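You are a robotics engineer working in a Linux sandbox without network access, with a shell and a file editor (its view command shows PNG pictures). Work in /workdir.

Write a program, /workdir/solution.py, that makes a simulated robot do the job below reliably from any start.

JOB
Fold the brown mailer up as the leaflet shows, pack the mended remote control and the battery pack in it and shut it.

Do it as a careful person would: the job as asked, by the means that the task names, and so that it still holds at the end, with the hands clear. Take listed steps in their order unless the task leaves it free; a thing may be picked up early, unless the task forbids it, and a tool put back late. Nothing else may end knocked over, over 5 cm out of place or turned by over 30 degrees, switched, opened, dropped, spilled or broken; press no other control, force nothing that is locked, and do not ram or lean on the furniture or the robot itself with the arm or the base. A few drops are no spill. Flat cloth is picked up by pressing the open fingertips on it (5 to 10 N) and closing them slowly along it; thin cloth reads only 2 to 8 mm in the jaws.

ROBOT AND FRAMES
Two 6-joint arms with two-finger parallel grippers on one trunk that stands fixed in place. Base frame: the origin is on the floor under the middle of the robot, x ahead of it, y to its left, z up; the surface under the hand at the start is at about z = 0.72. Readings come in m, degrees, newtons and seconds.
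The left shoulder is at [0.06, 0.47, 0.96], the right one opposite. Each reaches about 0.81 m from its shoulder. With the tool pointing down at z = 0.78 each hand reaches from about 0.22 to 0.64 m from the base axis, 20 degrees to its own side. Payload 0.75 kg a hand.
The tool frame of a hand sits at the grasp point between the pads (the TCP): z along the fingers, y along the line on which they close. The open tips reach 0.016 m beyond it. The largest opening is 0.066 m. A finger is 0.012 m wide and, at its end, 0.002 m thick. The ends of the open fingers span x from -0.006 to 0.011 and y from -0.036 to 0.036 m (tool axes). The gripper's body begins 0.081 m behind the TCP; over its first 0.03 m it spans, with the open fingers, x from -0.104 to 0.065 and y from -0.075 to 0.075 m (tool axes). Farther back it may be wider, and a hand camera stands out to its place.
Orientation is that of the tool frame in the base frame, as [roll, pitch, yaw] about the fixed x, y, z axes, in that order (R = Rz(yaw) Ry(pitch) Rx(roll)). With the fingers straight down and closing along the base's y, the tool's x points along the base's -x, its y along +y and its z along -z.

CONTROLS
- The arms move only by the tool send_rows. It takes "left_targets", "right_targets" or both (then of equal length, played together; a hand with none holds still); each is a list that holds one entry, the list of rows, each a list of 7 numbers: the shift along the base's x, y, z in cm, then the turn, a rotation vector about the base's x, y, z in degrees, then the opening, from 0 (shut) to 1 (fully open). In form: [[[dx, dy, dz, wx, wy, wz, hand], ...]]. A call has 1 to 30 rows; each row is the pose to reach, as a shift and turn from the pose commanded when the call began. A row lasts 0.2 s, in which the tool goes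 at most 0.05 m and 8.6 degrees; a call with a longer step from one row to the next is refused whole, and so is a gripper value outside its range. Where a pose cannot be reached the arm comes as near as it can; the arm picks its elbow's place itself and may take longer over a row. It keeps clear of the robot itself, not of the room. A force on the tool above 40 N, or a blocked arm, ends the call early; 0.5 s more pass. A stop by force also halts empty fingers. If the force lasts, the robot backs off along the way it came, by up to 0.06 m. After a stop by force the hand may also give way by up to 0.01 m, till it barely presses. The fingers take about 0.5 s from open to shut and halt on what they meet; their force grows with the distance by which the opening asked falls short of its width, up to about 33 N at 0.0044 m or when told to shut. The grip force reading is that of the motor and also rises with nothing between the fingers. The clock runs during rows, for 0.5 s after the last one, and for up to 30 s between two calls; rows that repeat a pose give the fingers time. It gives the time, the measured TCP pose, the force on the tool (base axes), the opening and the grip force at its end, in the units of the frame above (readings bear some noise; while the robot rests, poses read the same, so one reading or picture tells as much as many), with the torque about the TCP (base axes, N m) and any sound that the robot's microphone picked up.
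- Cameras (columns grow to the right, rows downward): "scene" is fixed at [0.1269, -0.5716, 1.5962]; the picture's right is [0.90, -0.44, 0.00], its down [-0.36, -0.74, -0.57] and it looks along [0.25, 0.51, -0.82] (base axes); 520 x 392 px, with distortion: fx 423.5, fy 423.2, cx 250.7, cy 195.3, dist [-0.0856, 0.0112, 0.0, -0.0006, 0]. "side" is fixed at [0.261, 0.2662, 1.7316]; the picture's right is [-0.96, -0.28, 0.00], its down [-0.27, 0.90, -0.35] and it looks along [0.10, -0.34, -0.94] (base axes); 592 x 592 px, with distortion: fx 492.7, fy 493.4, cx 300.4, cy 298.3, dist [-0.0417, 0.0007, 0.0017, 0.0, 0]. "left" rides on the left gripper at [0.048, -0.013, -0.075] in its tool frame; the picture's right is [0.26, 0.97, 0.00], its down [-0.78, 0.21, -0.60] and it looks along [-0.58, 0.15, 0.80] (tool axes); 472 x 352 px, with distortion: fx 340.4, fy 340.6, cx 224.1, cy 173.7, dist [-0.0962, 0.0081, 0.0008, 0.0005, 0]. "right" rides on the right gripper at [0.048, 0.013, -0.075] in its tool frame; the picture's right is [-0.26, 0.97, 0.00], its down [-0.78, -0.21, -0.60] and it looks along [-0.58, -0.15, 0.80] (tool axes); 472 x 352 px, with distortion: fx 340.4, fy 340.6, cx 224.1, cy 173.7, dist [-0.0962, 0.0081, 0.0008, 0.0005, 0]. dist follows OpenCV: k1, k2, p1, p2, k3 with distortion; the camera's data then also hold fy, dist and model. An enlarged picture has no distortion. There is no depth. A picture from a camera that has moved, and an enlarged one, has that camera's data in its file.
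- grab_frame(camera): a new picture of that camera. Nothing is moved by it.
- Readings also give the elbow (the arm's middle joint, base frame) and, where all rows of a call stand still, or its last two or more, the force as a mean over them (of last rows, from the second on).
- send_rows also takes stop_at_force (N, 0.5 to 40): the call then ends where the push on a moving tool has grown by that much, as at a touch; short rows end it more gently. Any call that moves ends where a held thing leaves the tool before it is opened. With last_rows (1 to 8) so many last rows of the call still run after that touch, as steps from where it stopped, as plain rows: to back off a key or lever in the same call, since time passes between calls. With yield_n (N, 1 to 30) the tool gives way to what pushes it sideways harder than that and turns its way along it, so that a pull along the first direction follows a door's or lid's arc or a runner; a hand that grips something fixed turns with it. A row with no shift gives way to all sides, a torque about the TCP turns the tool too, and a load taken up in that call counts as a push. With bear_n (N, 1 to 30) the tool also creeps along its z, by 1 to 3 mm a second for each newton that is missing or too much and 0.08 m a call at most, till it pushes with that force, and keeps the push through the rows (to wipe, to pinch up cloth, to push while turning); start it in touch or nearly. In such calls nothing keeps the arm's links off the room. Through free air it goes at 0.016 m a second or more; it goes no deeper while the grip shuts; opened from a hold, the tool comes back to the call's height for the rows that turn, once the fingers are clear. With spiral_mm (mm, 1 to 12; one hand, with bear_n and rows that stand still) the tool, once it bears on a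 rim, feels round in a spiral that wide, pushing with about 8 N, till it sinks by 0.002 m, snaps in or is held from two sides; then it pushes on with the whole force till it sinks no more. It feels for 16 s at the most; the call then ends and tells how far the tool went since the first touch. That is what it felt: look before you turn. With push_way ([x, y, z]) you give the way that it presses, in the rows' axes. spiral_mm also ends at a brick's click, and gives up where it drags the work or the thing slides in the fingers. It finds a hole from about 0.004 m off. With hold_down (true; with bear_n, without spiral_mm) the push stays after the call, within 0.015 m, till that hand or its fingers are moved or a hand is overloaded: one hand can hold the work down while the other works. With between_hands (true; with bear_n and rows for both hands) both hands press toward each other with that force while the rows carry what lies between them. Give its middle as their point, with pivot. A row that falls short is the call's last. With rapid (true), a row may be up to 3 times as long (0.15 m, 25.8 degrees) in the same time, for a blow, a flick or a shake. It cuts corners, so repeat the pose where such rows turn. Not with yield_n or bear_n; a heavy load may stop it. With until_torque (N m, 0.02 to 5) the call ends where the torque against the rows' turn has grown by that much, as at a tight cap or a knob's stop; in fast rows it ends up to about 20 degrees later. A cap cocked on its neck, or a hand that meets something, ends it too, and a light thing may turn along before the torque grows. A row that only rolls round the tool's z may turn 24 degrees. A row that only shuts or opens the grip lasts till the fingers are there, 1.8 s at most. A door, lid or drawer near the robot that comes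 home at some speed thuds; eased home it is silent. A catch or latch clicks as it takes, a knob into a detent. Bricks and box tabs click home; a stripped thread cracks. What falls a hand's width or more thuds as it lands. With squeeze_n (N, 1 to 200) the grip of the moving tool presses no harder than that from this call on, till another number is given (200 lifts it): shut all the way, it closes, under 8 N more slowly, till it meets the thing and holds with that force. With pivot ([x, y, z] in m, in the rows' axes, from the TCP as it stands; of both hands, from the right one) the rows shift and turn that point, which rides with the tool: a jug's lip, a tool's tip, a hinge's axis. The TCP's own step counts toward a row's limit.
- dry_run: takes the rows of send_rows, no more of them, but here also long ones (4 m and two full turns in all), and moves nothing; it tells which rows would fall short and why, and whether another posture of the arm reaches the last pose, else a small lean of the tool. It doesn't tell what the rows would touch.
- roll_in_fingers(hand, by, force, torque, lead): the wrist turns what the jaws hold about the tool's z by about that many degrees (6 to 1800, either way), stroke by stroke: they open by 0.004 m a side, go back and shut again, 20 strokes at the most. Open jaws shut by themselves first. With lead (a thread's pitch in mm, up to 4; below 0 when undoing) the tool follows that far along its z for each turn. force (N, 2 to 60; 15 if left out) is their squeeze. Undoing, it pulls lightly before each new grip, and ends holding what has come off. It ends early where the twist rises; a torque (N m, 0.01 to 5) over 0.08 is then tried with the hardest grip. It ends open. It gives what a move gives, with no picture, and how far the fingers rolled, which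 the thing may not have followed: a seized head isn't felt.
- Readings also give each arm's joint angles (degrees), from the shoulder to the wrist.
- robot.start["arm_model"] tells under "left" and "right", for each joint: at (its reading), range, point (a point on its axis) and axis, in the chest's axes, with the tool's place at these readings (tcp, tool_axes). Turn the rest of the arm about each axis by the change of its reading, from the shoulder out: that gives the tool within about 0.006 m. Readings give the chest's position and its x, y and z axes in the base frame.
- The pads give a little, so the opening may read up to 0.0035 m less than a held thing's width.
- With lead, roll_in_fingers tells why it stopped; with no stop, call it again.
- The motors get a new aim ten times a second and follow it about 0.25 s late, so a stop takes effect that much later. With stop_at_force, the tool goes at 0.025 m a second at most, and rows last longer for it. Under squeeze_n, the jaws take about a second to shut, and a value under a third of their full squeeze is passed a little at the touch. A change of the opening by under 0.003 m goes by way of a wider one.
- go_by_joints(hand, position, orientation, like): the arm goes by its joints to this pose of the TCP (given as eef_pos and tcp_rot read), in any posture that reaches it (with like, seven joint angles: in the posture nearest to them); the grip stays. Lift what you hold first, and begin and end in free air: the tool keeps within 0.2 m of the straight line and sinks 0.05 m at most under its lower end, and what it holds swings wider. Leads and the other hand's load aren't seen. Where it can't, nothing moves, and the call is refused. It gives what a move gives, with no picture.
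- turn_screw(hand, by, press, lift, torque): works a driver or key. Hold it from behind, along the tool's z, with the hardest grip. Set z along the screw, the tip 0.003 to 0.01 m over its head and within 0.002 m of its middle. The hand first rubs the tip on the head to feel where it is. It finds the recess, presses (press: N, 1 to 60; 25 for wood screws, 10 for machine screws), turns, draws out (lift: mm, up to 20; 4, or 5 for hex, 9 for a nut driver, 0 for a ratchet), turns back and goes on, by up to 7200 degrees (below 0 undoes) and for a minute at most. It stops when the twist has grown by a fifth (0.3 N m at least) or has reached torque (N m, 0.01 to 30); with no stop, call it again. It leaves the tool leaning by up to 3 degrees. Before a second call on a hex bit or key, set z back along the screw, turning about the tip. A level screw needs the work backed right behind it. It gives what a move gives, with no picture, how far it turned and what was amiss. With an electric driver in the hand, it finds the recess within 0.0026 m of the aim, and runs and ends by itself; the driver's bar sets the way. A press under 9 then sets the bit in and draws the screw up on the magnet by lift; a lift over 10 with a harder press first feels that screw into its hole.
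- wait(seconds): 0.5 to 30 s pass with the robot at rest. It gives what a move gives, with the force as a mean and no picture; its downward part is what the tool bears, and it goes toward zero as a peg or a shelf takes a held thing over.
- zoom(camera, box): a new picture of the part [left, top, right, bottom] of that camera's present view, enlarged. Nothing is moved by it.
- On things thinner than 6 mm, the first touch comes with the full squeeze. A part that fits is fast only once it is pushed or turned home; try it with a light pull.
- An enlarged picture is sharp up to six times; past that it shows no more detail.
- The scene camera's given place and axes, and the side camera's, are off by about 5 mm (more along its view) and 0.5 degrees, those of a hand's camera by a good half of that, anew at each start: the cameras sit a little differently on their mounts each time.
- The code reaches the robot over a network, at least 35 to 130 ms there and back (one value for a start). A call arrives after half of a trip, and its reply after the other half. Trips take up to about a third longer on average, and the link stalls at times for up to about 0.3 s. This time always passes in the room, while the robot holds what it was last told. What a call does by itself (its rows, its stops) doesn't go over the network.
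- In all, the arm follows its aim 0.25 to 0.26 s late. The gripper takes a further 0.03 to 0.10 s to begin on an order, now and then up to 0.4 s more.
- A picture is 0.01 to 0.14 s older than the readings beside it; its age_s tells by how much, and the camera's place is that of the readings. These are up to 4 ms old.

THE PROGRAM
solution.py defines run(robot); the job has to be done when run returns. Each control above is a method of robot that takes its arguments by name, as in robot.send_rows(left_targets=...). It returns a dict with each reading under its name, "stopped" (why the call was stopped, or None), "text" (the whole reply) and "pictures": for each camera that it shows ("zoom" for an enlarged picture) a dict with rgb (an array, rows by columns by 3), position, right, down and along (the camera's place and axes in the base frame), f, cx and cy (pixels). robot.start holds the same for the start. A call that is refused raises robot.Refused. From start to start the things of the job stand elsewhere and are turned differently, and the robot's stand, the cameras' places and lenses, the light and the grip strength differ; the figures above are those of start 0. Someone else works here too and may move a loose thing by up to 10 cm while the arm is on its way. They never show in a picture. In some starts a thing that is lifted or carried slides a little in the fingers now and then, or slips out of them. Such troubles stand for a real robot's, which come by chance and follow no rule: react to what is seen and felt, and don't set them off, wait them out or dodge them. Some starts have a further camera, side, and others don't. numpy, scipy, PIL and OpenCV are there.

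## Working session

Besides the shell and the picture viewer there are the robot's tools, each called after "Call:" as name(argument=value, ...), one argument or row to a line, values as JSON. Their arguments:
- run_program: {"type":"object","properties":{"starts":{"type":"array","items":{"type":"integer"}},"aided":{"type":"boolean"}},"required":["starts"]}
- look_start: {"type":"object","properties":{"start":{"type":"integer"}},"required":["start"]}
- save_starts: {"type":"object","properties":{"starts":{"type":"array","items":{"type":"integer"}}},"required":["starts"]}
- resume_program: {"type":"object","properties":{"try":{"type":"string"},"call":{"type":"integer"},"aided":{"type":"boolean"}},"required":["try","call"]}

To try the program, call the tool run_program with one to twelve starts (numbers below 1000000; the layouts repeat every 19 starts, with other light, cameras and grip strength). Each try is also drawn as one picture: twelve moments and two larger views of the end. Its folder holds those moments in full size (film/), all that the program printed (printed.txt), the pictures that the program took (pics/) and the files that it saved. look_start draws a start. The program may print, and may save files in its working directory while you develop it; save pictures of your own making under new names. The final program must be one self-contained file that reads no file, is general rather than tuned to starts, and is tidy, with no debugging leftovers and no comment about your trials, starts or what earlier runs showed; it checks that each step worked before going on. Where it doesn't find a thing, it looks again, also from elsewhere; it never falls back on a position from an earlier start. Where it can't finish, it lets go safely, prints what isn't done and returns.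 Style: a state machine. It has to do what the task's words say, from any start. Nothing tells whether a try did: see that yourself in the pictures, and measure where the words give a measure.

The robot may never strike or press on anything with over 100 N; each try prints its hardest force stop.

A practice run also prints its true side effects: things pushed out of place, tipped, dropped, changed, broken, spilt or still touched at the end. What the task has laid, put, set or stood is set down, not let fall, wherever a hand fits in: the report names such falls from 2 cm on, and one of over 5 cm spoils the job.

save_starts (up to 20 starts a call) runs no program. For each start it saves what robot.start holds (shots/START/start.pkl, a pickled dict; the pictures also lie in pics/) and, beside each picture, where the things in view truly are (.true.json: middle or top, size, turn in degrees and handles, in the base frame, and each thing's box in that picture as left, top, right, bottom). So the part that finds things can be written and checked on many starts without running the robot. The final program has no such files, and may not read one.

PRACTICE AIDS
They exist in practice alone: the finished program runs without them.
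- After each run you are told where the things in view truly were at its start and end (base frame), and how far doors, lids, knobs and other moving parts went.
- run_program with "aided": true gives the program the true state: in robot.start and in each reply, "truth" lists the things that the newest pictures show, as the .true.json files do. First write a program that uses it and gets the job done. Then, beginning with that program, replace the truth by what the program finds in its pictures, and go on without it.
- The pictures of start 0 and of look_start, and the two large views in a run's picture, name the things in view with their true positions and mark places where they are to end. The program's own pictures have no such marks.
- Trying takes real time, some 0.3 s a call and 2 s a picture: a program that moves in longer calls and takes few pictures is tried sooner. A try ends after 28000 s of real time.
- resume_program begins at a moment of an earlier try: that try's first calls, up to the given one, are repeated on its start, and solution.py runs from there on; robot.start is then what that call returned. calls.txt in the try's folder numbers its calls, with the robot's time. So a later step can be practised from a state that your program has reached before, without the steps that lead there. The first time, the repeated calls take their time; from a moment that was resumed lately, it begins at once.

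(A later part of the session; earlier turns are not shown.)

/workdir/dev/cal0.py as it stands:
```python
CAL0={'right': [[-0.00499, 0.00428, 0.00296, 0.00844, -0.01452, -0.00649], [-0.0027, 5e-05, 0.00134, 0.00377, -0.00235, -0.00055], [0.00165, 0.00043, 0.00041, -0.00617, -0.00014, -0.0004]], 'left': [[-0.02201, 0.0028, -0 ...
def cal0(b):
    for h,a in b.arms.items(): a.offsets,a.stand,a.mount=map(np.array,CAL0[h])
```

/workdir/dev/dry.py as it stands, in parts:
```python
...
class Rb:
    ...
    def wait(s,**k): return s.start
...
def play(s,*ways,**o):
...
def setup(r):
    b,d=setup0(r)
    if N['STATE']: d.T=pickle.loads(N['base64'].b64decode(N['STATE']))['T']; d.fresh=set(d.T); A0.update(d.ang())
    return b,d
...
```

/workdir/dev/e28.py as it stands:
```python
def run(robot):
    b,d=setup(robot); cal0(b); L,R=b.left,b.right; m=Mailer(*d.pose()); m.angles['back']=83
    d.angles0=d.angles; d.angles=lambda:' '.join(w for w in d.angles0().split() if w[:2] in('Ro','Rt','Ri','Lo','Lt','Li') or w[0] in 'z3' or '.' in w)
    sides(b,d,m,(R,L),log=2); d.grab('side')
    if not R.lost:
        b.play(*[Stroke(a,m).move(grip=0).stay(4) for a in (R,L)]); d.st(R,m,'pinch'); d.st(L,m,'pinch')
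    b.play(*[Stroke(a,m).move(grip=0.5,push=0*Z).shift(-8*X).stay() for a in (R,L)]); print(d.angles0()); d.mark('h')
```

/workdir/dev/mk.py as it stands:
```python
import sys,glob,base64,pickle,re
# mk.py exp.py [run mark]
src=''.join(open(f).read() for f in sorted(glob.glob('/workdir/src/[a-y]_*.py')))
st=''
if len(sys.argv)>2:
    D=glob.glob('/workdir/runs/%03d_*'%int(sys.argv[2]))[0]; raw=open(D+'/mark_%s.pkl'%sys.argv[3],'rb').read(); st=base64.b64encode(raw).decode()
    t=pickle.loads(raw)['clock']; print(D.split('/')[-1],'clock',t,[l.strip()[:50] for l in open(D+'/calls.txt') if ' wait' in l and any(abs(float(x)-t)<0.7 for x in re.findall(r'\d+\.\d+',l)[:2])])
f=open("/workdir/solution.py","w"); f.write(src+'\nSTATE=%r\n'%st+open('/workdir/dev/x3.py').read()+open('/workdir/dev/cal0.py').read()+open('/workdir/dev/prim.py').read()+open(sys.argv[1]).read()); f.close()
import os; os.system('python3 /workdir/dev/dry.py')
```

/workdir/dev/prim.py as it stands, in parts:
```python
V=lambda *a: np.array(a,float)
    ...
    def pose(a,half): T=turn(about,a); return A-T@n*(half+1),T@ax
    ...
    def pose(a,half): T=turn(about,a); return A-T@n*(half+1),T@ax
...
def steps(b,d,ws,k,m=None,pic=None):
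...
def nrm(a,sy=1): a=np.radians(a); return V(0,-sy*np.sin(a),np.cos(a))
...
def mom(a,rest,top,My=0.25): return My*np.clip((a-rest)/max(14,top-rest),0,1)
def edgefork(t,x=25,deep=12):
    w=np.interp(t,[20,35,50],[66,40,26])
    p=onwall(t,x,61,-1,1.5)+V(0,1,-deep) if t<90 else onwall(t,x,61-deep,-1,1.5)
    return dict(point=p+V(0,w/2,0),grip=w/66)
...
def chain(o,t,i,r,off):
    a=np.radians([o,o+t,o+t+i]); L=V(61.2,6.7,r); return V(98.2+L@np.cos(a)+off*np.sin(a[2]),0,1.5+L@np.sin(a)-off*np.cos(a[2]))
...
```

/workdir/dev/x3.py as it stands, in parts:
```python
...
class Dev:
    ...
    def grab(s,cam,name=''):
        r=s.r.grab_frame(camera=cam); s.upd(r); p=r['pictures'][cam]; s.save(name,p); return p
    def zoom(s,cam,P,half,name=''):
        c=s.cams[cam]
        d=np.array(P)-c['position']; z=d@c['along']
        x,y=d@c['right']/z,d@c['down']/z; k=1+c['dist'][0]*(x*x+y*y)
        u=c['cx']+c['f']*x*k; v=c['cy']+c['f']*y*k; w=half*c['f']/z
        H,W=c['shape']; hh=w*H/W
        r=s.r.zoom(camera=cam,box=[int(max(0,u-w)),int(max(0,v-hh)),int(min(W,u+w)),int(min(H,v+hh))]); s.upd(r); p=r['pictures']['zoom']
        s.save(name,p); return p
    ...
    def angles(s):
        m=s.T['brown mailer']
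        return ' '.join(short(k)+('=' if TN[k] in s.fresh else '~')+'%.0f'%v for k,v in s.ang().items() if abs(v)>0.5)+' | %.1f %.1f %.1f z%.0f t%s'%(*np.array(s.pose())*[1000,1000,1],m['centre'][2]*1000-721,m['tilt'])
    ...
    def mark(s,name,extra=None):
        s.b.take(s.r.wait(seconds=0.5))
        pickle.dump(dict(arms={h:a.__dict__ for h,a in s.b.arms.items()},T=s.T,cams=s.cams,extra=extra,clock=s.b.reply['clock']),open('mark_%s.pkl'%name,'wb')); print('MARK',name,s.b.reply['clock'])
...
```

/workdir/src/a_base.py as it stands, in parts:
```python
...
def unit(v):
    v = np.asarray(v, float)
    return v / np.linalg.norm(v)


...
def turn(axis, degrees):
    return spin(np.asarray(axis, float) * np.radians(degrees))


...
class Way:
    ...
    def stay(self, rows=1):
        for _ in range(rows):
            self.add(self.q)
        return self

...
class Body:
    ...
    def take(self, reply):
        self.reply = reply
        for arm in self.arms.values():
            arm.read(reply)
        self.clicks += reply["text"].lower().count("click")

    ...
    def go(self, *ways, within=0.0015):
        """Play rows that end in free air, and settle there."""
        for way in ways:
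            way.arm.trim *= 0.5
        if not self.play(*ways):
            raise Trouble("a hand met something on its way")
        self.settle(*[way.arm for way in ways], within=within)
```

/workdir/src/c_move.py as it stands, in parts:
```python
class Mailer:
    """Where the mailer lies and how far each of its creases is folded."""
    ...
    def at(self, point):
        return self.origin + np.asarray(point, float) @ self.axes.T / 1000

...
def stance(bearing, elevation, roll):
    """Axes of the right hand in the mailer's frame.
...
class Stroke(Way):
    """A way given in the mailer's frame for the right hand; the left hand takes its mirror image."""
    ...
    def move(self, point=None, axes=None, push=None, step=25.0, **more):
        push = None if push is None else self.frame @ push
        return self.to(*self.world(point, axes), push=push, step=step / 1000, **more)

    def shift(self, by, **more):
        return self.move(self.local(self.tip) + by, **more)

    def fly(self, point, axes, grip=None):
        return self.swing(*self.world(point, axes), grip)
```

Call:
resume_program(
  try="044_start0",
  call=131,
  aided=true,
)

```text
start 0: the program ran to its end; ended at 305 s after 16 calls; force stops 0; side effects: post box right inner is still touched; post box left inner is still touched; picture: runs/047_start0/film.png
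truly, at the start (base frame, m): brown mailer middle [0.339, 0.045, 0.721], turned -97.0 degrees; mended remote control middle [0.27, -0.321, 0.728], turned -86.0 degrees; brown mailer inside top [0.343, 0.044, 0.723], turned -97.0 degrees; battery pack middle [0.475, -0.362, 0.728], turned -88.0 degrees; brown mailer back wall middle [0.428, 0.034, 0.721], turned to -0.0 degrees (shut 90.0, open 0.0); brown mailer front wall middle [0.25, 0.055, 0.721], turned to 0.0 degrees (shut 90.0, open 0.0); brown mailer left outer wall middle [0.354, 0.173, 0.721], turned to -0.0 degrees (shut 90.0, open 0.0); brown mailer right outer wall middle [0.324, -0.083, 0.721], turned to -0.0 degrees (shut 90.0, open 0.0); brown mailer left back ear middle [0.441, 0.155, 0.721], turned to 0.0 degrees (shut 90.0, open 0.0); brown mailer right back ear middle [0.412, -0.086, 0.721], turned to 0.0 degrees (shut 90.0, open 0.0); brown mailer left front ear middle [0.265, 0.175, 0.721], turned to -0.0 degrees (shut 90.0, open 0.0); brown mailer left wall top middle [0.358, 0.206, 0.721], turned to 0.0 degrees (shut 90.0, open 0.0); brown mailer right front ear middle [0.237, -0.065, 0.721], turned to -0.0 degrees (shut 90.0, open 0.0); brown mailer lid middle [0.515, 0.024, 0.721], turned to -0.0 degrees (shut 90.0, open 0.0); brown mailer right wall top middle [0.32, -0.117, 0.721], turned to 0.0 degrees (shut 90.0, open 0.0); brown mailer right inner wall middle [0.316, -0.15, 0.721], turned to 0.0 degrees (shut 90.0, open 0.0)
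truly, at the end (base frame, m): brown mailer middle [0.382, -0.006, 0.721], turned -92.0 degrees; mended remote control middle [0.27, -0.321, 0.728], turned -86.0 degrees; brown mailer inside top [0.386, -0.006, 0.723], turned -92.0 degrees; battery pack middle [0.475, -0.362, 0.728], turned -88.0 degrees; brown mailer right wall top middle [0.378, -0.105, 0.786], turned to 33.3 degrees (shut 90.0, open 0.0); brown mailer left inner wall middle [0.386, 0.071, 0.766], turned to 108.3 degrees (shut 90.0, open 0.0); brown mailer left wall top middle [0.386, 0.093, 0.786], turned to 33.2 degrees (shut 90.0, open 0.0); brown mailer right inner wall middle [0.379, -0.084, 0.765], turned to 110.4 degrees (shut 90.0, open 0.0); brown mailer right outer wall middle [0.378, -0.105, 0.752], turned to 88.1 degrees (shut 90.0, open 0.0); brown mailer left outer wall middle [0.386, 0.093, 0.752], turned to 87.7 degrees (shut 90.0, open 0.0); brown mailer left front ear middle [0.349, 0.091, 0.754], turned to 89.1 degrees (shut 90.0, open 0.0); brown mailer right front ear middle [0.341, -0.1, 0.754], turned to 89.1 degrees (shut 90.0, open 0.0); brown mailer left back ear middle [0.424, 0.088, 0.754], turned to 89.1 degrees (shut 90.0, open 0.0); brown mailer right lid wing middle [0.444, -0.118, 0.84], turned to -1.1 degrees (shut 90.0, open 0.0); brown mailer left lid wing middle [0.453, 0.101, 0.84], turned to 1.4 degrees (shut 90.0, open 0.0); brown mailer front wall middle [0.319, -0.004, 0.751], turned to 81.6 degrees (shut 90.0, open 0.0)
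truly, parts that move: brown mailer back wall turns from 90 (shut) to 0 (open) degrees: -0 at the start, -0 to -0 on the way, -0 at the end; brown mailer front wall turns from 90 (shut) to 0 (open) degrees: 0 at the start, 0 to 81.6 on the way, 81.6 at the end; brown mailer left outer wall turns from 90 (shut) to 0 (open) degrees: -0 at the start, -0 to 90.6 on the way, 87.7 at the end; brown mailer right outer wall turns from 90 (shut) to 0 (open) degrees: -0 at the start, -0 to 91 on the way, 88.1 at the end; brown mailer left back ear turns from 90 (shut) to 0 (open) degrees: 0 at the start, 0 to 91.8 on the way, 89.1 at the end; brown mailer right back ear turns from 90 (shut) to 0 (open) degrees: 0 at the start, 0 to 94.6 on the way, 89.1 at the end; brown mailer left front ear turns from 90 (shut) to 0 (open) degrees: -0 at the start, -0 to 91.5 on the way, 89.1 at the end; brown mailer left wall top turns from 90 (shut) to 0 (open) degrees: 0 at the start, 0 to 48.5 on the way, 33.2 at the end
  0 r tip [132.1  -8.  104.7] miss [ 1.1 -0.   0.6] F [ 3.3 -2.   1.2] op 0.0 | Ro=52 Rt=12 Ri=35 Lo=54 Lt=12 Li=37 382.1 -4.4 -92.1 z0
  0 r tip [118.6  -7.3 100.6] miss [0.3 0.7 1.1] F [ 4.2 -1.2  1.9] op 0.0 | Ro=63 Rt=10 Ri=30 Lo=66 Lt=10 Li=33 382.1 -4.4 -92.3 z0
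  2 r tip [108.8  -6.5  93.4] miss [-1.2  1.5  1.4] F [ 0.8 -0.4  2.4] op 0.0 | Ro=73 Rt=8 Ri=26 Lo=77 Lt=7 Li=28 382.5 -4.3 -92.2 z0
  4 r tip [95.7 -7.8 92. ] miss [-1.8  0.2  0.7] F [ 4.3 -2.4  1.1] op 0.0 | Ro=84 Rt=6 Ri=23 Lo=86 Lt=6 Li=26 382.6 -4.2 -92.3 z0
  6 r tip [92.8 -9.6 85.5] miss [-7.3 -1.6  4.1] F [-1.1  0.8  3.8] op 41.8 | Ro=91 Rt=12 Ri=35 Lo=91 Lt=12 Li=38 383.0 -6.3 -92.4 z0
  8 r tip [90.1 -9.9 69.5] miss [-4.7 -1.9  1.6] F [-0.7  0.6  5. ] op 53.9 | Ro=89 Rt=16 Ri=61 Lo=90 Lt=15 Li=59 382.0 -5.9 -92.3 z0
  10 r tip [ 90.6 -10.3  57.2] miss [ 0.8 -2.3 -2.2] F [ 2.9 -0.9  2.7] op 47.1 | Ro=86 Rt=16 Ri=90 Lo=85 Lt=15 Li=89 382.0 -5.7 -92.3 z0
  12 r tip [ 88.3 -10.   52.9] miss [ 1.  -2.   0.5] F [ 2.4 -2.4  5. ] op 36.7 | Ro=86 Rt=14 Ri=104 Lo=86 Lt=15 Li=110 382.0 -5.7 -92.3 z0
  14 r tip [ 87.3 -10.1  46.2] miss [-2.  -2.1  0.2] F [ 1.2 -0.7  4.2] op 32.0 | Ro=88 Rt=13 Ri=121 Lo=88 Lt=12 Li=119 382.0 -4.7 -92.3 z0
  16 r tip [ 88.6 -10.4  43.7] miss [-4.7 -2.4  3.1] F [-0.7 -1.3  5. ] op 24.3 | Ro=90 Rt=13 Ri=132 Lo=90 Lt=14 Li=132 382.0 -5.9 -92.3 z0
  18 r tip [ 89.5 -10.6  42.7] miss [-8.  -2.6  3.7] F [-1.3 -1.7  5.8] op 17.1 | Ro=90 Rt=25 Ri=130 Lo=90 Lt=27 Li=129 382.0 -6.1 -92.4 z0
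pinch r tip [ 93.  -10.6  41.5] miss [-4.5 -2.6  2.5] F [-1.5  0.4  4.4] op 10.2 | Ro=90 Rt=48 Ri=125 Lo=90 Lt=48 Li=124 382.0 -6.1 -92.4 z0
pinch l tip [ 94.7 -11.5  39.6] miss [-2.8 -3.5  0.6] F [ 2.8 -2.3  7.3] op 10.2 | Ro=90 Rt=48 Ri=125 Lo=90 Lt=48 Li=124 382.0 -6.1 -92.4 z0
front~80 back~92 lid~10 Rfe=89 Rbe=89 Rw=-1 Ro=88 Rt=33 Ri=111 Lfe=89 Lbe=89 Lw=1 Lo=88 Lt=33 Li=109 | 382.0 -6.1 -92.3 z0 t0
MARK h 305.0
```

```bash
cd /workdir; cat >> dev/prim.py <<'E'
SIDE=np.array([(0,0,15,47,80,0,-3,0),(3,3,30,47,80,0,-4.5,0),(15,8,36,47,80,0,-2.5,0),(30,10,34,47,80,0,-1.8,0),(45,10,33,47,79,0,-1.5,0),(58,10,31,45,79,0,-1.3,0),(67,10,29,33,78,0,-1.3,0),(76,8,26,20,76,0,-1.5,0),(86,8,24,14,73,0,-2,0),
 (92,14,36,14,70,125,-6,-3),(92,40,42,14,68,125,-4,-6.5),(91,65,44,14,68,114,-1,-7.5),(90,84,45,14,70,100,0,-8),(90,88,60,14,77,99.7,0,-9),(90,88,76,14,85,99.7,0,-11),(90,88,92,14,92,99.7,0,-12)],float)
E
python3 dev/mk.py dev/e28.py 44 g
```

```text
dry ok, about 18 s
044_start0 clock 283.3 ['131 283.3 s wait']
```

Call:
resume_program(
  try="044_start0",
  call=131,
  aided=true,
)

```text
start 0: the program ran to its end; ended at 300 s after 12 calls; force stops 0; side effects: post box right side is still touched; post box right inner is still touched; post box left side is still touched; post box left inner is still touched; picture: runs/048_start0/film.png
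truly, at the start (base frame, m): brown mailer middle [0.339, 0.045, 0.721], turned -97.0 degrees; mended remote control middle [0.27, -0.321, 0.728], turned -86.0 degrees; brown mailer inside top [0.343, 0.044, 0.723], turned -97.0 degrees; battery pack middle [0.475, -0.362, 0.728], turned -88.0 degrees; brown mailer back wall middle [0.428, 0.034, 0.721], turned to -0.0 degrees (shut 90.0, open 0.0); brown mailer front wall middle [0.25, 0.055, 0.721], turned to 0.0 degrees (shut 90.0, open 0.0); brown mailer left outer wall middle [0.354, 0.173, 0.721], turned to -0.0 degrees (shut 90.0, open 0.0); brown mailer right outer wall middle [0.324, -0.083, 0.721], turned to -0.0 degrees (shut 90.0, open 0.0); brown mailer left back ear middle [0.441, 0.155, 0.721], turned to 0.0 degrees (shut 90.0, open 0.0); brown mailer right back ear middle [0.412, -0.086, 0.721], turned to 0.0 degrees (shut 90.0, open 0.0); brown mailer left front ear middle [0.265, 0.175, 0.721], turned to -0.0 degrees (shut 90.0, open 0.0); brown mailer left wall top middle [0.358, 0.206, 0.721], turned to 0.0 degrees (shut 90.0, open 0.0); brown mailer right front ear middle [0.237, -0.065, 0.721], turned to -0.0 degrees (shut 90.0, open 0.0); brown mailer lid middle [0.515, 0.024, 0.721], turned to -0.0 degrees (shut 90.0, open 0.0); brown mailer right wall top middle [0.32, -0.117, 0.721], turned to 0.0 degrees (shut 90.0, open 0.0); brown mailer right inner wall middle [0.316, -0.15, 0.721], turned to 0.0 degrees (shut 90.0, open 0.0)
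truly, at the end (base frame, m): brown mailer middle [0.386, -0.006, 0.723], turned -92.0 degrees; mended remote control middle [0.27, -0.321, 0.728], turned -86.0 degrees; brown mailer inside top [0.39, -0.006, 0.725], turned -92.0 degrees; battery pack middle [0.475, -0.362, 0.728], turned -88.0 degrees; brown mailer right wall top middle [0.382, -0.102, 0.789], turned to 13.0 degrees (shut 90.0, open 0.0); brown mailer left wall top middle [0.39, 0.093, 0.786], turned to 8.6 degrees (shut 90.0, open 0.0); brown mailer left inner wall middle [0.389, 0.063, 0.781], turned to 98.4 degrees (shut 90.0, open 0.0); brown mailer right inner wall middle [0.383, -0.071, 0.787], turned to 86.5 degrees (shut 90.0, open 0.0); brown mailer left outer wall middle [0.39, 0.093, 0.752], turned to 90.3 degrees (shut 90.0, open 0.0); brown mailer left front ear middle [0.352, 0.091, 0.755], turned to 89.9 degrees (shut 90.0, open 0.0); brown mailer right outer wall middle [0.382, -0.103, 0.755], turned to 90.4 degrees (shut 90.0, open 0.0); brown mailer right front ear middle [0.344, -0.098, 0.758], turned to 90.0 degrees (shut 90.0, open 0.0); brown mailer left back ear middle [0.428, 0.088, 0.755], turned to 89.9 degrees (shut 90.0, open 0.0); brown mailer right lid wing middle [0.451, -0.116, 0.844], turned to -1.1 degrees (shut 90.0, open 0.0); brown mailer left lid wing middle [0.459, 0.103, 0.84], turned to 1.4 degrees (shut 90.0, open 0.0); brown mailer front wall middle [0.322, -0.002, 0.753], turned to 80.3 degrees (shut 90.0, open 0.0)
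truly, parts that move: brown mailer back wall turns from 90 (shut) to 0 (open) degrees: -0 at the start, -0 to -0 on the way, -0 at the end; brown mailer front wall turns from 90 (shut) to 0 (open) degrees: 0 at the start, 0 to 80.3 on the way, 80.3 at the end; brown mailer left outer wall turns from 90 (shut) to 0 (open) degrees: -0 at the start, -0 to 92.4 on the way, 90.3 at the end; brown mailer right outer wall turns from 90 (shut) to 0 (open) degrees: -0 at the start, -0 to 92.8 on the way, 90.4 at the end; brown mailer left back ear turns from 90 (shut) to 0 (open) degrees: 0 at the start, 0 to 104 on the way, 89.9 at the end; brown mailer right back ear turns from 90 (shut) to 0 (open) degrees: 0 at the start, 0 to 108 on the way, 90.1 at the end; brown mailer left front ear turns from 90 (shut) to 0 (open) degrees: -0 at the start, -0 to 102.4 on the way, 89.9 at the end; brown mailer left wall top turns from 90 (shut) to 0 (open) degrees: 0 at the start, 0 to 18.3 on the way, 8.6 at the end
  0 r tip [131.9  -7.7 104.3] miss [0.9 0.3 0.2] F [ 3.5 -2.5  2. ] op 0.0 | Ro=52 Rt=12 Ri=35 Lo=55 Lt=11 Li=36 382.1 -4.7 -92.1 z0
  0 r tip [118.4  -7.6  97.8] miss [0.3 0.4 0.7] F [ 4.2 -1.2  2.1] op 0.0 | Ro=64 Rt=10 Ri=30 Lo=66 Lt=10 Li=33 382.2 -4.6 -92.3 z0
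  2 r tip [109.9  -7.5  88.1] miss [-0.4  0.5  0.6] F [0.4 0.3 2.5] op 0.0 | Ro=74 Rt=7 Ri=25 Lo=78 Lt=7 Li=26 382.6 -4.4 -92.3 z0
  4 r tip [98.5 -9.7 82.3] miss [ 0.  -1.7 -0.9] F [ 2.7 -0.9  1.8] op 0.0 | Ro=85 Rt=5 Ri=21 Lo=89 Lt=6 Li=24 382.6 -4.7 -92.0 z0
  6 r tip [ 94.4 -10.2  77. ] miss [-10.7  -2.2   4.1] F [-1.7  1.9  3.8] op 42.6 | Ro=93 Rt=14 Ri=36 Lo=92 Lt=14 Li=41 382.2 -5.1 -92.3 z0
  8 r tip [ 96.1 -10.8  63.8] miss [-5.3 -2.8  1.6] F [-0.8  1.2  5.9] op 51.5 | Ro=88 Rt=22 Ri=64 Lo=89 Lt=18 Li=66 381.6 -4.4 -92.0 z0
  10 r tip [ 95.9 -11.3  53.9] miss [ 0.4 -3.3 -1.4] F [ 2.2 -1.3  6.4] op 40.6 | Ro=84 Rt=21 Ri=97 Lo=84 Lt=18 Li=102 381.3 -4.2 -92.1 z0
stopped: stopped in row 2 (left hand): the held thing left the tool; the commanded pose is now the measured one
  12 r tip [ 90.  -10.6  54.8] miss [0. 0. 0.] F [-1.2  0.1  1.2] op 27.4 | Ro=84 Rt=18 Ri=105 Lo=87 Lt=11 Li=118 381.6 -3.0 -92.0 z0
front~80 back~92 lid~10 Rfe=90 Rbe=90 Rw=-1 Ro=90 Rt=13 Ri=87 Lfe=90 Lbe=90 Lw=1 Lo=90 Lt=9 Li=98 | 386.0 -5.1 -92.3 z2 t1
MARK h 299.9
```

```bash
cd /workdir; cat >> dev/prim.py <<'E'
#               o  t  i  r  el Ax  Fx  Fz
SIDE1=np.array([(0,0,15,47,80,0,-3,0),(3,3,30,47,80,0,-4.5,0),(15,8,36,47,80,0,-2.5,0),(30,10,34,47,80,0,-1.8,0),(45,10,33,47,79,0,-1.5,0),(58,10,31,45,79,0,-1.3,0),(67,10,29,33,78,0,-1.3,0),(76,8,26,22,76,0,-1.5,0),(86,8,24,17,73,0,-2,0),
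 (92,14,36,17,70,0,-5,-2),(92,35,42,17,70,0,-5,-5),(92,55,44,17,70,0,-3,-7),(91,75,44,17,70,0,-1,-8)],float)
SIDE2=np.array([(50,38,20,45,76,0,-1,0),(70,46,27,45,72,0,-1.5,0),(88,52,30,45,68,0,-2,-0.5),(90,62,38,45,68,104,-1,-2.5),(90,74,45,45,72,101,0,-3),(90,82,58,45,79,99.7,0,-4),(90,86,76,45,86,99.7,0,-5),(90,88,92,45,90,99.7,0,-8)],float)
def sidepose(T,u,y=-8):
    o,t,i,r,el,Ax,Fx,Fz=[np.interp(u,np.arange(len(T)),c) for c in T.T]; phi=o+t+i; deep=58.4-r
    ax=turn(Z,np.interp(phi,[60,140],[-8,0]))@stance(0,el,-90); e=np.radians(el); down=V(np.sin(e),0,-np.cos(e))
    B=chain(o,t,i,58.4,1.5)+V(2.2+deep*np.tan(np.radians(el-65)),0,-deep) if phi<103 else chain(o,t,i,r,np.interp(phi,[103,180,225,270],[3.7,2.5,2,1.5]))
    w=np.clip((Ax-B[0])/down[0],0,66)
    return dict(point=B+down*w/2+y*Y,axes=ax,grip=w/66,push=V(Fx,0,Fz))
def both(b,d,m,arms,T,us,k=30):
    ws=[Stroke(a,m) for a in arms]
    for u in us:
        for w in ws: w.move(**sidepose(T,u),degrees=15)
        n=max(len(w.rows) for w in ws)
        for w in ws: w.stay(n-len(w.rows))
    return steps(b,d,ws,k,m)
E
cat > dev/e30.py <<'E'
def run(robot):
    b,d=setup(robot); cal0(b); L,R=b.left,b.right; m=Mailer(*d.pose()); m.angles['back']=83; arms=(R,L)
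    d.angles0=d.angles; d.angles=lambda:' '.join(w for w in d.angles0().split() if w[:2] in('Ro','Rt','Ri','Lo','Lt','Li') or w[:3] in ('Rbe','Rfe') or w[0] in 'z')
    m.moving='inner,top,outer'; f=sidepose(SIDE1,0)
    b.go(*[Stroke(a,m).fly(f['point']+V(10,0,60),f['axes'],0).move(f['point']+V(6,0,0)) for a in arms])
    both(b,d,m,arms,SIDE1,np.arange(0,8.1,0.5)); both(b,d,m,arms,SIDE1,np.arange(8.5,12.1,0.5),2)
    f=sidepose(SIDE2,0)
    b.play(*[Stroke(a,m).move(V(92,-8,80),push=0*Z).move(V(120,-8,85)).move(f['point']+V(22,0,-8)).move(f['point']+V(12,0,0),f['axes']) for a in arms]); d.st(R,m,'rest'); d.mark('h')
    if both(b,d,m,arms,SIDE2,np.arange(0,7.1,0.5),2):
        b.play(*[Stroke(a,m).move(grip=0).stay(4) for a in arms]); d.st(R,m,'pinch'); d.st(L,m,'pinch')
    b.play(*[Stroke(a,m).move(grip=0.5,push=0*Z).shift(-8*X).stay() for a in arms]); print(d.angles0()); d.mark('i')
E
python3 dev/mk.py dev/e30.py 44 g
```

```text
line [767] of 8 {'lroom': (6, 5, '[-36.  25. 105. -30.  42. 169.]')}
line [768, 759, 547] of 2 {'l:Lfe': (6, 0, 'fing')}
line [768, 759, 547] of 2 {'l:Lfe': (6, 1, 'fing')}
line [768, 759, 547] of 2 {'l:Lfe': (5, 1, 'fing')}
line [768, 759, 547] of 2 {'l:Lfe': (4, 1, 'fing')}
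line [769] of 5 {'r:Rfe': (4, 4, 'fing'), 'r:Rbe': (5, 4, 'fing'), 'l:Lfe': (3, 4, 'fing'), 'l:Lbe': (4, 0, 'fing')}
line [770] of 3 {'l:Lfe': (7, 1, 'fing')}
dry ok, about 24 s
044_start0 clock 283.3 ['131 283.3 s wait']
```

Call:
resume_program(
  try="044_start0",
  call=131,
  aided=true,
)

```text
start 0: the program ran to its end; ended at 313 s after 19 calls; force stops 0; side effects: post box right inner is still touched; post box left inner is still touched; picture: runs/049_start0/film.png
truly, at the start (base frame, m): brown mailer middle [0.339, 0.045, 0.721], turned -97.0 degrees; mended remote control middle [0.27, -0.321, 0.728], turned -86.0 degrees; brown mailer inside top [0.343, 0.044, 0.723], turned -97.0 degrees; battery pack middle [0.475, -0.362, 0.728], turned -88.0 degrees; brown mailer back wall middle [0.428, 0.034, 0.721], turned to -0.0 degrees (shut 90.0, open 0.0); brown mailer front wall middle [0.25, 0.055, 0.721], turned to 0.0 degrees (shut 90.0, open 0.0); brown mailer left outer wall middle [0.354, 0.173, 0.721], turned to -0.0 degrees (shut 90.0, open 0.0); brown mailer right outer wall middle [0.324, -0.083, 0.721], turned to -0.0 degrees (shut 90.0, open 0.0); brown mailer left back ear middle [0.441, 0.155, 0.721], turned to 0.0 degrees (shut 90.0, open 0.0); brown mailer right back ear middle [0.412, -0.086, 0.721], turned to 0.0 degrees (shut 90.0, open 0.0); brown mailer left front ear middle [0.265, 0.175, 0.721], turned to -0.0 degrees (shut 90.0, open 0.0); brown mailer left wall top middle [0.358, 0.206, 0.721], turned to 0.0 degrees (shut 90.0, open 0.0); brown mailer right front ear middle [0.237, -0.065, 0.721], turned to -0.0 degrees (shut 90.0, open 0.0); brown mailer lid middle [0.515, 0.024, 0.721], turned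 to -0.0 degrees (shut 90.0, open 0.0); brown mailer right wall top middle [0.32, -0.117, 0.721], turned to 0.0 degrees (shut 90.0, open 0.0); brown mailer right inner wall middle [0.316, -0.15, 0.721], turned to 0.0 degrees (shut 90.0, open 0.0)
truly, at the end (base frame, m): brown mailer middle [0.396, -0.015, 0.721], turned -92.0 degrees; mended remote control middle [0.27, -0.321, 0.728], turned -86.0 degrees; brown mailer inside top [0.4, -0.015, 0.723], turned -92.0 degrees; battery pack middle [0.475, -0.362, 0.728], turned -88.0 degrees; brown mailer right inner wall middle [0.393, -0.097, 0.76], turned to 106.1 degrees (shut 90.0, open 0.0); brown mailer left inner wall middle [0.399, 0.067, 0.762], turned to 127.8 degrees (shut 90.0, open 0.0); brown mailer left wall top middle [0.399, 0.083, 0.786], turned to 24.1 degrees (shut 90.0, open 0.0); brown mailer right front ear middle [0.357, -0.109, 0.753], turned to 89.1 degrees (shut 90.0, open 0.0); brown mailer right outer wall middle [0.393, -0.114, 0.752], turned to 88.1 degrees (shut 90.0, open 0.0); brown mailer right wall top middle [0.393, -0.113, 0.785], turned to 49.4 degrees (shut 90.0, open 0.0); brown mailer left front ear middle [0.364, 0.081, 0.753], turned to 89.3 degrees (shut 90.0, open 0.0); brown mailer left outer wall middle [0.399, 0.084, 0.752], turned to 89.1 degrees (shut 90.0, open 0.0); brown mailer right back ear middle [0.426, -0.111, 0.751], turned to 89.3 degrees (shut 90.0, open 0.0); brown mailer left back ear middle [0.433, 0.079, 0.751], turned to 89.4 degrees (shut 90.0, open 0.0); brown mailer front wall middle [0.334, -0.013, 0.752], turned to 84.9 degrees (shut 90.0, open 0.0); brown mailer left lid wing middle [0.451, 0.093, 0.84], turned to 1.4 degrees (shut 90.0, open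 0.0)
truly, parts that move: brown mailer back wall turns from 90 (shut) to 0 (open) degrees: -0 at the start, -0 to -0 on the way, -0 at the end; brown mailer front wall turns from 90 (shut) to 0 (open) degrees: 0 at the start, 0 to 84.9 on the way, 84.9 at the end; brown mailer left outer wall turns from 90 (shut) to 0 (open) degrees: -0 at the start, -0 to 93.3 on the way, 89.1 at the end; brown mailer right outer wall turns from 90 (shut) to 0 (open) degrees: -0 at the start, -0 to 93.3 on the way, 88.1 at the end; brown mailer left back ear turns from 90 (shut) to 0 (open) degrees: 0 at the start, 0 to 111.7 on the way, 89.4 at the end; brown mailer right back ear turns from 90 (shut) to 0 (open) degrees: 0 at the start, 0 to 111.1 on the way, 89.3 at the end; brown mailer left front ear turns from 90 (shut) to 0 (open) degrees: -0 at the start, -0 to 108.3 on the way, 89.3 at the end; brown mailer left wall top turns from 90 (shut) to 0 (open) degrees: 0 at the start, 0 to 60.8 on the way, 24.1 at the end
  0 r tip [93.2 -7.8 88.2] miss [-3.8  0.2  2.3] F [ 1.9 -1.3  1.9] op 0.0 | Rfe=90 Rbe=89 Ro=87 Rt=6 Ri=22 Lo=89 Lt=6 Li=25 z0
  0 r tip [79.8 -8.8 83.3] miss [-2.9 -0.8  1.3] F [ 6.7 -1.1  2.8] op 0.0 | Rfe=106 Rbe=109 Ro=93 Rt=13 Ri=31 Lo=93 Lt=15 Li=36 z0
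  2 r tip [71.9 -9.1 74. ] miss [-4.  -1.1  0.1] F [ 5.6 -2.8  4.2] op 0.0 | Rfe=108 Rbe=111 Ro=93 Rt=37 Ri=36 Lo=93 Lt=35 Li=38 z0
  4 r tip [70.1 -9.1 65.7] miss [-3.3 -1.1  0.3] F [ 2.7 -0.2  5. ] op 0.0 | Rfe=104 Rbe=106 Ro=93 Rt=60 Ri=35 Lo=93 Lt=60 Li=38 z0
  6 r tip [72.6 -9.4 59.8] miss [-2.2 -1.4  2.1] F [-3.6  1.4  8. ] op 0.0 | Rfe=96 Rbe=96 Ro=90 Rt=64 Ri=52 Lo=92 Lt=61 Li=52 z0
rest r tip [139.5  -8.3  98.6] miss [ 0.2 -0.3 -0.4] F [ 3.  -1.7  0.8] op 0.0 | Rfe=88 Rbe=88 Ro=49 Rt=31 Ri=30 Lo=50 Lt=30 Li=31 z0
MARK h 298.0
  0 r tip [101.5  -9.6  99.6] miss [-2.5 -1.6 -0. ] F [ 3.3 -1.9  1.4] op 0.0 | Rfe=88 Rbe=88 Ro=61 Rt=34 Ri=31 Lo=64 Lt=33 Li=32 z0
  2 r tip [63.6 -9.  88.4] miss [-2. -1.  1.] F [ 3.6 -2.7  0.5] op 0.0 | Rfe=88 Rbe=88 Ro=80 Rt=40 Ri=36 Lo=81 Lt=38 Li=36 z0
  4 r tip [47.2 -9.1 69.1] miss [-3.1 -1.1  0.8] F [ 2.3 -1.2  2.5] op 3.9 | Rfe=89 Rbe=89 Ro=86 Rt=51 Ri=45 Lo=85 Lt=49 Li=48 z0
  6 r tip [ 48.1 -11.7  77. ] miss [-27.7  -3.7  28.1] F [-13.4   2.4  12. ] op 58.9 | Rfe=86 Rbe=87 Ro=76 Rt=44 Ri=69 Lo=72 Lt=44 Li=68 z0
  8 r tip [ 48.1 -11.2  69.8] miss [-28.1  -3.2  33.2] F [-1.9 -5.7 25.1] op 49.8 | Rfe=92 Rbe=88 Ro=81 Rt=26 Ri=91 Lo=77 Lt=32 Li=81 z0
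  10 r tip [ 48.1 -11.1  61.9] miss [-32.3  -3.1  35.2] F [-4.6 -4.1 25.5] op 37.1 | Rfe=102 Rbe=89 Ro=87 Rt=22 Ri=95 Lo=83 Lt=29 Li=84 z0
  12 r tip [ 64.8 -11.   40. ] miss [-23.1  -3.   20. ] F [-0.3 -4.6 17.2] op 20.2 | Rfe=89 Rbe=89 Ro=88 Rt=44 Ri=107 Lo=85 Lt=22 Li=93 z0
  14 r tip [ 71.9 -11.2  34.1] miss [-22.9  -3.2  16.2] F [-3.3 -3.6 15. ] op 5.5 | Rfe=89 Rbe=89 Ro=88 Rt=54 Ri=101 Lo=86 Lt=19 Li=99 z0
pinch r tip [ 75.4 -11.8  30.2] miss [-19.5  -3.8  12.2] F [-9.1  0.5 11.9] op 0.1 | Rfe=89 Rbe=89 Ro=88 Rt=56 Ri=100 Lo=89 Lt=20 Li=101 z0
pinch l tip [61.1 -9.8 50.1] miss [-33.7  -1.8  32.2] F [-5.4 -2.1 24.8] op 0.0 | Rfe=89 Rbe=89 Ro=88 Rt=56 Ri=100 Lo=89 Lt=20 Li=101 z0
front=85 back~92 lid~10 Rfe=89 Rbe=89 Rw~-1 Ro=88 Rt=52 Ri=103 Lfe=89 Lbe=89 Lw=1 Lo=89 Lt=24 Li=128 | 395.8 -15.0 -91.9 z0 t0
MARK i 312.5
```

```bash
cd /workdir
cat >> dev/prim.py <<'E'
SIDE2=np.array([(50,32,30,40,76,190,-1,0),(70,38,34,40,72,170,-1,0),(86,48,40,40,68,112,-1,-0.5),(90,62,46,40,68,102,0,-2.5),(90,74,54,40,73,100.5,0,-3),(90,80,65,40,80,99.7,0,-4),(90,84,79,40,86,99.7,0,-6),(90,88,92,40,90,99.7,0,-9)],float)
E
cat > dev/e31.py <<'E'
def run(robot):
    b,d=setup(robot); cal0(b); L,R=b.left,b.right; m=Mailer(*d.pose()); m.angles['back']=83; arms=(R,L)
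    d.angles0=d.angles; d.angles=lambda:' '.join(w for w in d.angles0().split() if w[:2] in('Ro','Rt','Ri','Lo','Lt','Li','fr') or w[:3] in ('Rbe','Rfe') or w[0] in 'z')
    m.moving='inner,top,outer'; f=sidepose(SIDE2,0)
    b.play(*[Stroke(a,m).shift(V(30,0,-7),grip=1).stay().move(f['point']+V(10,0,0),f['axes']) for a in arms]); d.st(R,m,'rest')
    if both(b,d,m,arms,SIDE2,np.arange(0,7.1,0.5),2):
        b.play(*[Stroke(a,m).move(grip=0).stay(4) for a in arms]); d.st(R,m,'pinch'); d.st(L,m,'pinch')
    b.play(*[Stroke(a,m).move(grip=0.5,push=0*Z).shift(-8*X).stay() for a in arms]); print(d.angles0()); d.mark('i')
E
python3 dev/mk.py dev/e31.py 49 h
```

```text
line [766, 759, 547] of 2 {'l:Lfe': (7, 1, 'fing')}
line [766, 759, 547] of 2 {'l:Lfe': (5, 1, 'fing')}
line [766, 759, 547] of 2 {'r:Rfe': (7, 1, 'fing'), 'l:Lfe': (4, 1, 'fing')}
line [766, 759, 547] of 1 {'r:Rfe': (7, 0, 'fing'), 'l:Lfe': (4, 0, 'fing')}
line [767] of 5 {'r:Rfe': (3, 4, 'fing'), 'r:Rbe': (6, 0, 'fing'), 'l:Lfe': (3, 0, 'fing'), 'l:Lbe': (6, 4, 'fing')}
line [768] of 3 {'l:Lfe': (7, 1, 'fing')}
dry ok, about 12 s
049_start0 clock 298.0 ['139 298.0 s wait']
```

Call:
resume_program(
  try="049_start0",
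  call=139,
  aided=true,
)

```text
start 0: the program ran to its end; ended at 310 s after 9 calls; force stops 0; side effects: post box right side is still touched; post box right inner is still touched; post box left side is still touched; post box left inner is still touched; picture: runs/050_start0/film.png
truly, at the start (base frame, m): brown mailer middle [0.339, 0.045, 0.721], turned -97.0 degrees; mended remote control middle [0.27, -0.321, 0.728], turned -86.0 degrees; brown mailer inside top [0.343, 0.044, 0.723], turned -97.0 degrees; battery pack middle [0.475, -0.362, 0.728], turned -88.0 degrees; brown mailer back wall middle [0.428, 0.034, 0.721], turned to -0.0 degrees (shut 90.0, open 0.0); brown mailer front wall middle [0.25, 0.055, 0.721], turned to 0.0 degrees (shut 90.0, open 0.0); brown mailer left outer wall middle [0.354, 0.173, 0.721], turned to -0.0 degrees (shut 90.0, open 0.0); brown mailer right outer wall middle [0.324, -0.083, 0.721], turned to -0.0 degrees (shut 90.0, open 0.0); brown mailer left back ear middle [0.441, 0.155, 0.721], turned to 0.0 degrees (shut 90.0, open 0.0); brown mailer right back ear middle [0.412, -0.086, 0.721], turned to 0.0 degrees (shut 90.0, open 0.0); brown mailer left front ear middle [0.265, 0.175, 0.721], turned to -0.0 degrees (shut 90.0, open 0.0); brown mailer left wall top middle [0.358, 0.206, 0.721], turned to 0.0 degrees (shut 90.0, open 0.0); brown mailer right front ear middle [0.237, -0.065, 0.721], turned to -0.0 degrees (shut 90.0, open 0.0); brown mailer lid middle [0.515, 0.024, 0.721], turned to -0.0 degrees (shut 90.0, open 0.0); brown mailer right wall top middle [0.32, -0.117, 0.721], turned to 0.0 degrees (shut 90.0, open 0.0); brown mailer right inner wall middle [0.316, -0.15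, 0.721], turned to 0.0 degrees (shut 90.0, open 0.0)
truly, at the end (base frame, m): brown mailer middle [0.394, -0.005, 0.723], turned -92.0 degrees; mended remote control middle [0.27, -0.321, 0.728], turned -86.0 degrees; brown mailer inside top [0.398, -0.005, 0.724], turned -92.0 degrees; battery pack middle [0.475, -0.362, 0.728], turned -88.0 degrees; brown mailer right inner wall middle [0.391, -0.078, 0.763], turned to 89.4 degrees (shut 90.0, open 0.0); brown mailer left inner wall middle [0.397, 0.07, 0.763], turned to 92.1 degrees (shut 90.0, open 0.0); brown mailer right wall top middle [0.391, -0.099, 0.785], turned to 52.0 degrees (shut 90.0, open 0.0); brown mailer left wall top middle [0.398, 0.089, 0.786], turned to 51.9 degrees (shut 90.0, open 0.0); brown mailer left outer wall middle [0.398, 0.093, 0.754], turned to 91.1 degrees (shut 90.0, open 0.0); brown mailer right outer wall middle [0.391, -0.102, 0.753], turned to 91.1 degrees (shut 90.0, open 0.0); brown mailer left front ear middle [0.359, 0.089, 0.757], turned to 94.7 degrees (shut 90.0, open 0.0); brown mailer right front ear middle [0.352, -0.096, 0.756], turned to 94.6 degrees (shut 90.0, open 0.0); brown mailer right back ear middle [0.429, -0.099, 0.755], turned to 94.5 degrees (shut 90.0, open 0.0); brown mailer left back ear middle [0.436, 0.086, 0.756], turned to 94.7 degrees (shut 90.0, open 0.0); brown mailer front wall middle [0.33, -0.002, 0.753], turned to 79.7 degrees (shut 90.0, open 0.0); brown mailer right lid wing middle [0.462, -0.117, 0.84], turned to -1.0 degrees (shut 90.0, open 0.0)
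truly, parts that move: brown mailer back wall turns from 90 (shut) to 0 (open) degrees: -0 at the start, -0 to -0 on the way, -0 at the end; brown mailer front wall turns from 90 (shut) to 0 (open) degrees: 0 at the start, 0 to 79.7 on the way, 79.7 at the end; brown mailer left outer wall turns from 90 (shut) to 0 (open) degrees: -0 at the start, -0 to 93.3 on the way, 91.1 at the end; brown mailer right outer wall turns from 90 (shut) to 0 (open) degrees: -0 at the start, -0 to 93.3 on the way, 91.1 at the end; brown mailer left back ear turns from 90 (shut) to 0 (open) degrees: 0 at the start, 0 to 111.7 on the way, 94.7 at the end; brown mailer right back ear turns from 90 (shut) to 0 (open) degrees: 0 at the start, 0 to 111.1 on the way, 94.5 at the end; brown mailer left front ear turns from 90 (shut) to 0 (open) degrees: -0 at the start, -0 to 108.3 on the way, 94.7 at the end; brown mailer left wall top turns from 90 (shut) to 0 (open) degrees: 0 at the start, 0 to 61.7 on the way, 51.9 at the end
rest r tip [167.6  -8.4  85.5] miss [-0.8 -0.4 -0. ] F [ 1.4 -1.5  0.8] op 65.3 | front~80 Rfe=88 Rbe=88 Ro=49 Rt=31 Ri=30 Lo=50 Lt=30 Li=31 z0
  0 r tip [138.2  -8.7  85.9] miss [-0.3 -0.7 -0.2] F [ 2.6 -2.3  1.2] op 65.3 | front~80 Rfe=88 Rbe=88 Ro=61 Rt=34 Ri=31 Lo=62 Lt=32 Li=32 z0
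  2 r tip [102.6  -7.2  73.5] miss [0.2 0.8 0.1] F [ 2.7 -2.3  1.2] op 65.3 | front~80 Rfe=88 Rbe=88 Ro=79 Rt=41 Ri=37 Lo=80 Lt=39 Li=38 z0
  4 r tip [81.6 -7.1 54.1] miss [ 0.6  0.9 -0.4] F [ 3.1 -1.8  1.8] op 56.5 | front~80 Rfe=90 Rbe=89 Ro=88 Rt=52 Ri=46 Lo=88 Lt=50 Li=48 z0
  6 r tip [79.7 -8.6 39.3] miss [ 1.3 -0.6 -1. ] F [ 2.8 -2.   3.1] op 48.7 | front=79 Rfe=89 Rbe=89 Ro=86 Rt=63 Ri=58 Lo=86 Lt=62 Li=60 z0
  8 r tip [82.4 -8.3 32.5] miss [ 1.  -0.3  0.4] F [ 2.7 -2.1  3.5] op 38.4 | front=79 Rfe=91 Rbe=91 Ro=89 Rt=62 Ri=75 Lo=88 Lt=61 Li=78 z0
stopped: stopped in row 2 (left hand): the held thing left the tool; the commanded pose is now the measured one
  10 r tip [86.6 -8.3 29.1] miss [0. 0. 0.] F [-1.8  1.  -0.5] op 30.2 | front=80 Rfe=89 Rbe=89 Ro=89 Rt=57 Ri=94 Lo=88 Lt=56 Li=94 z0
front=80 back~92 lid~10 Rfe=94 Rbe=94 Rw=-1 Ro=91 Rt=54 Ri=85 Lfe=92 Lbe=92 Lw~1 Lo=90 Lt=53 Li=88 | 393.5 -5.8 -92.4 z4 t1
MARK i 309.9
```

```bash
cd /workdir
cat > dev/e32.py <<'E'
def run(robot):
    b,d=setup(robot); cal0(b); L,R=b.left,b.right; m=Mailer(*d.pose()); m.angles.update(back=82,lid=10); m.moving='front'
    d.angles0=d.angles; d.angles=lambda:' '.join(w for w in d.angles0().split() if w[:2] in('fr','ba','Rf','Lf','li') or w[0] in 'z3')
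    ax=stance(0,58,0); p=edgefork(74)['point']-3*Y
    b.go(Stroke(R,m).fly(V(150,-45,120),ax,26/66).move(p+V(20,0,50)).move(p))
    for F,T in ((12,1),(20,1),(20,10),(20,30),(27,30)):
        w=Stroke(R,m)
        for t in np.linspace(82,150,9): w.move(**edgefork(t,deep=9),push=mom(t,82,150,0.3)/52*1000*nrm(t,-1))
        b.play(w.move(push=F*unit(V(0,0.3,-1))).stay(2)); b.take(b.robot.wait(seconds=T)); d.zoom('side',m.at(V(0,-30,20)),0.09); d.st(R,m,'press %s %s'%(F,T))
        w=Stroke(R,m)
        for t in np.linspace(148,84,8): w.move(**edgefork(t,deep=9),push=mom(t,88,150)/52*1000*nrm(t,-1))
        b.play(w.move(p,push=0*Z).stay(3)); print('    rest',d.angles())
    b.play(Stroke(R,m).shift(V(20,0,50)).shift(V(80,0,30))); b.take(b.robot.wait(seconds=30)); d.grab('side'); print('later',d.angles()); d.mark('f')
E
python3 dev/mk.py dev/e32.py 42 e
```

```text
line [769] of 12 {'r:lid': (3, 7, 'rail'), 'r:Rw': (3, 7, 'rail')}
line [772] of 12 {'r:lid': (3, 1, 'rail'), 'r:Rw': (3, 1, 'rail')}
line [769] of 12 {'r:lid': (3, 7, 'rail'), 'r:Rw': (3, 7, 'rail')}
line [772] of 12 {'r:lid': (3, 1, 'rail'), 'r:Rw': (3, 1, 'rail')}
line [769] of 12 {'r:lid': (3, 7, 'rail'), 'r:Rw': (3, 7, 'rail')}
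line [772] of 12 {'r:lid': (3, 1, 'rail'), 'r:Rw': (3, 1, 'rail')}
line [769] of 12 {'r:lid': (3, 7, 'rail'), 'r:Rw': (3, 7, 'rail')}
line [772] of 12 {'r:lid': (3, 1, 'rail'), 'r:Rw': (3, 1, 'rail')}
line [769] of 12 {'r:lid': (3, 7, 'rail'), 'r:Rw': (3, 7, 'rail')}
line [772] of 12 {'r:lid': (3, 1, 'rail'), 'r:Rw': (3, 1, 'rail')}
dry ok, about 37 s
042_start0 clock 178.8 ['85 178.8 s wait']
```

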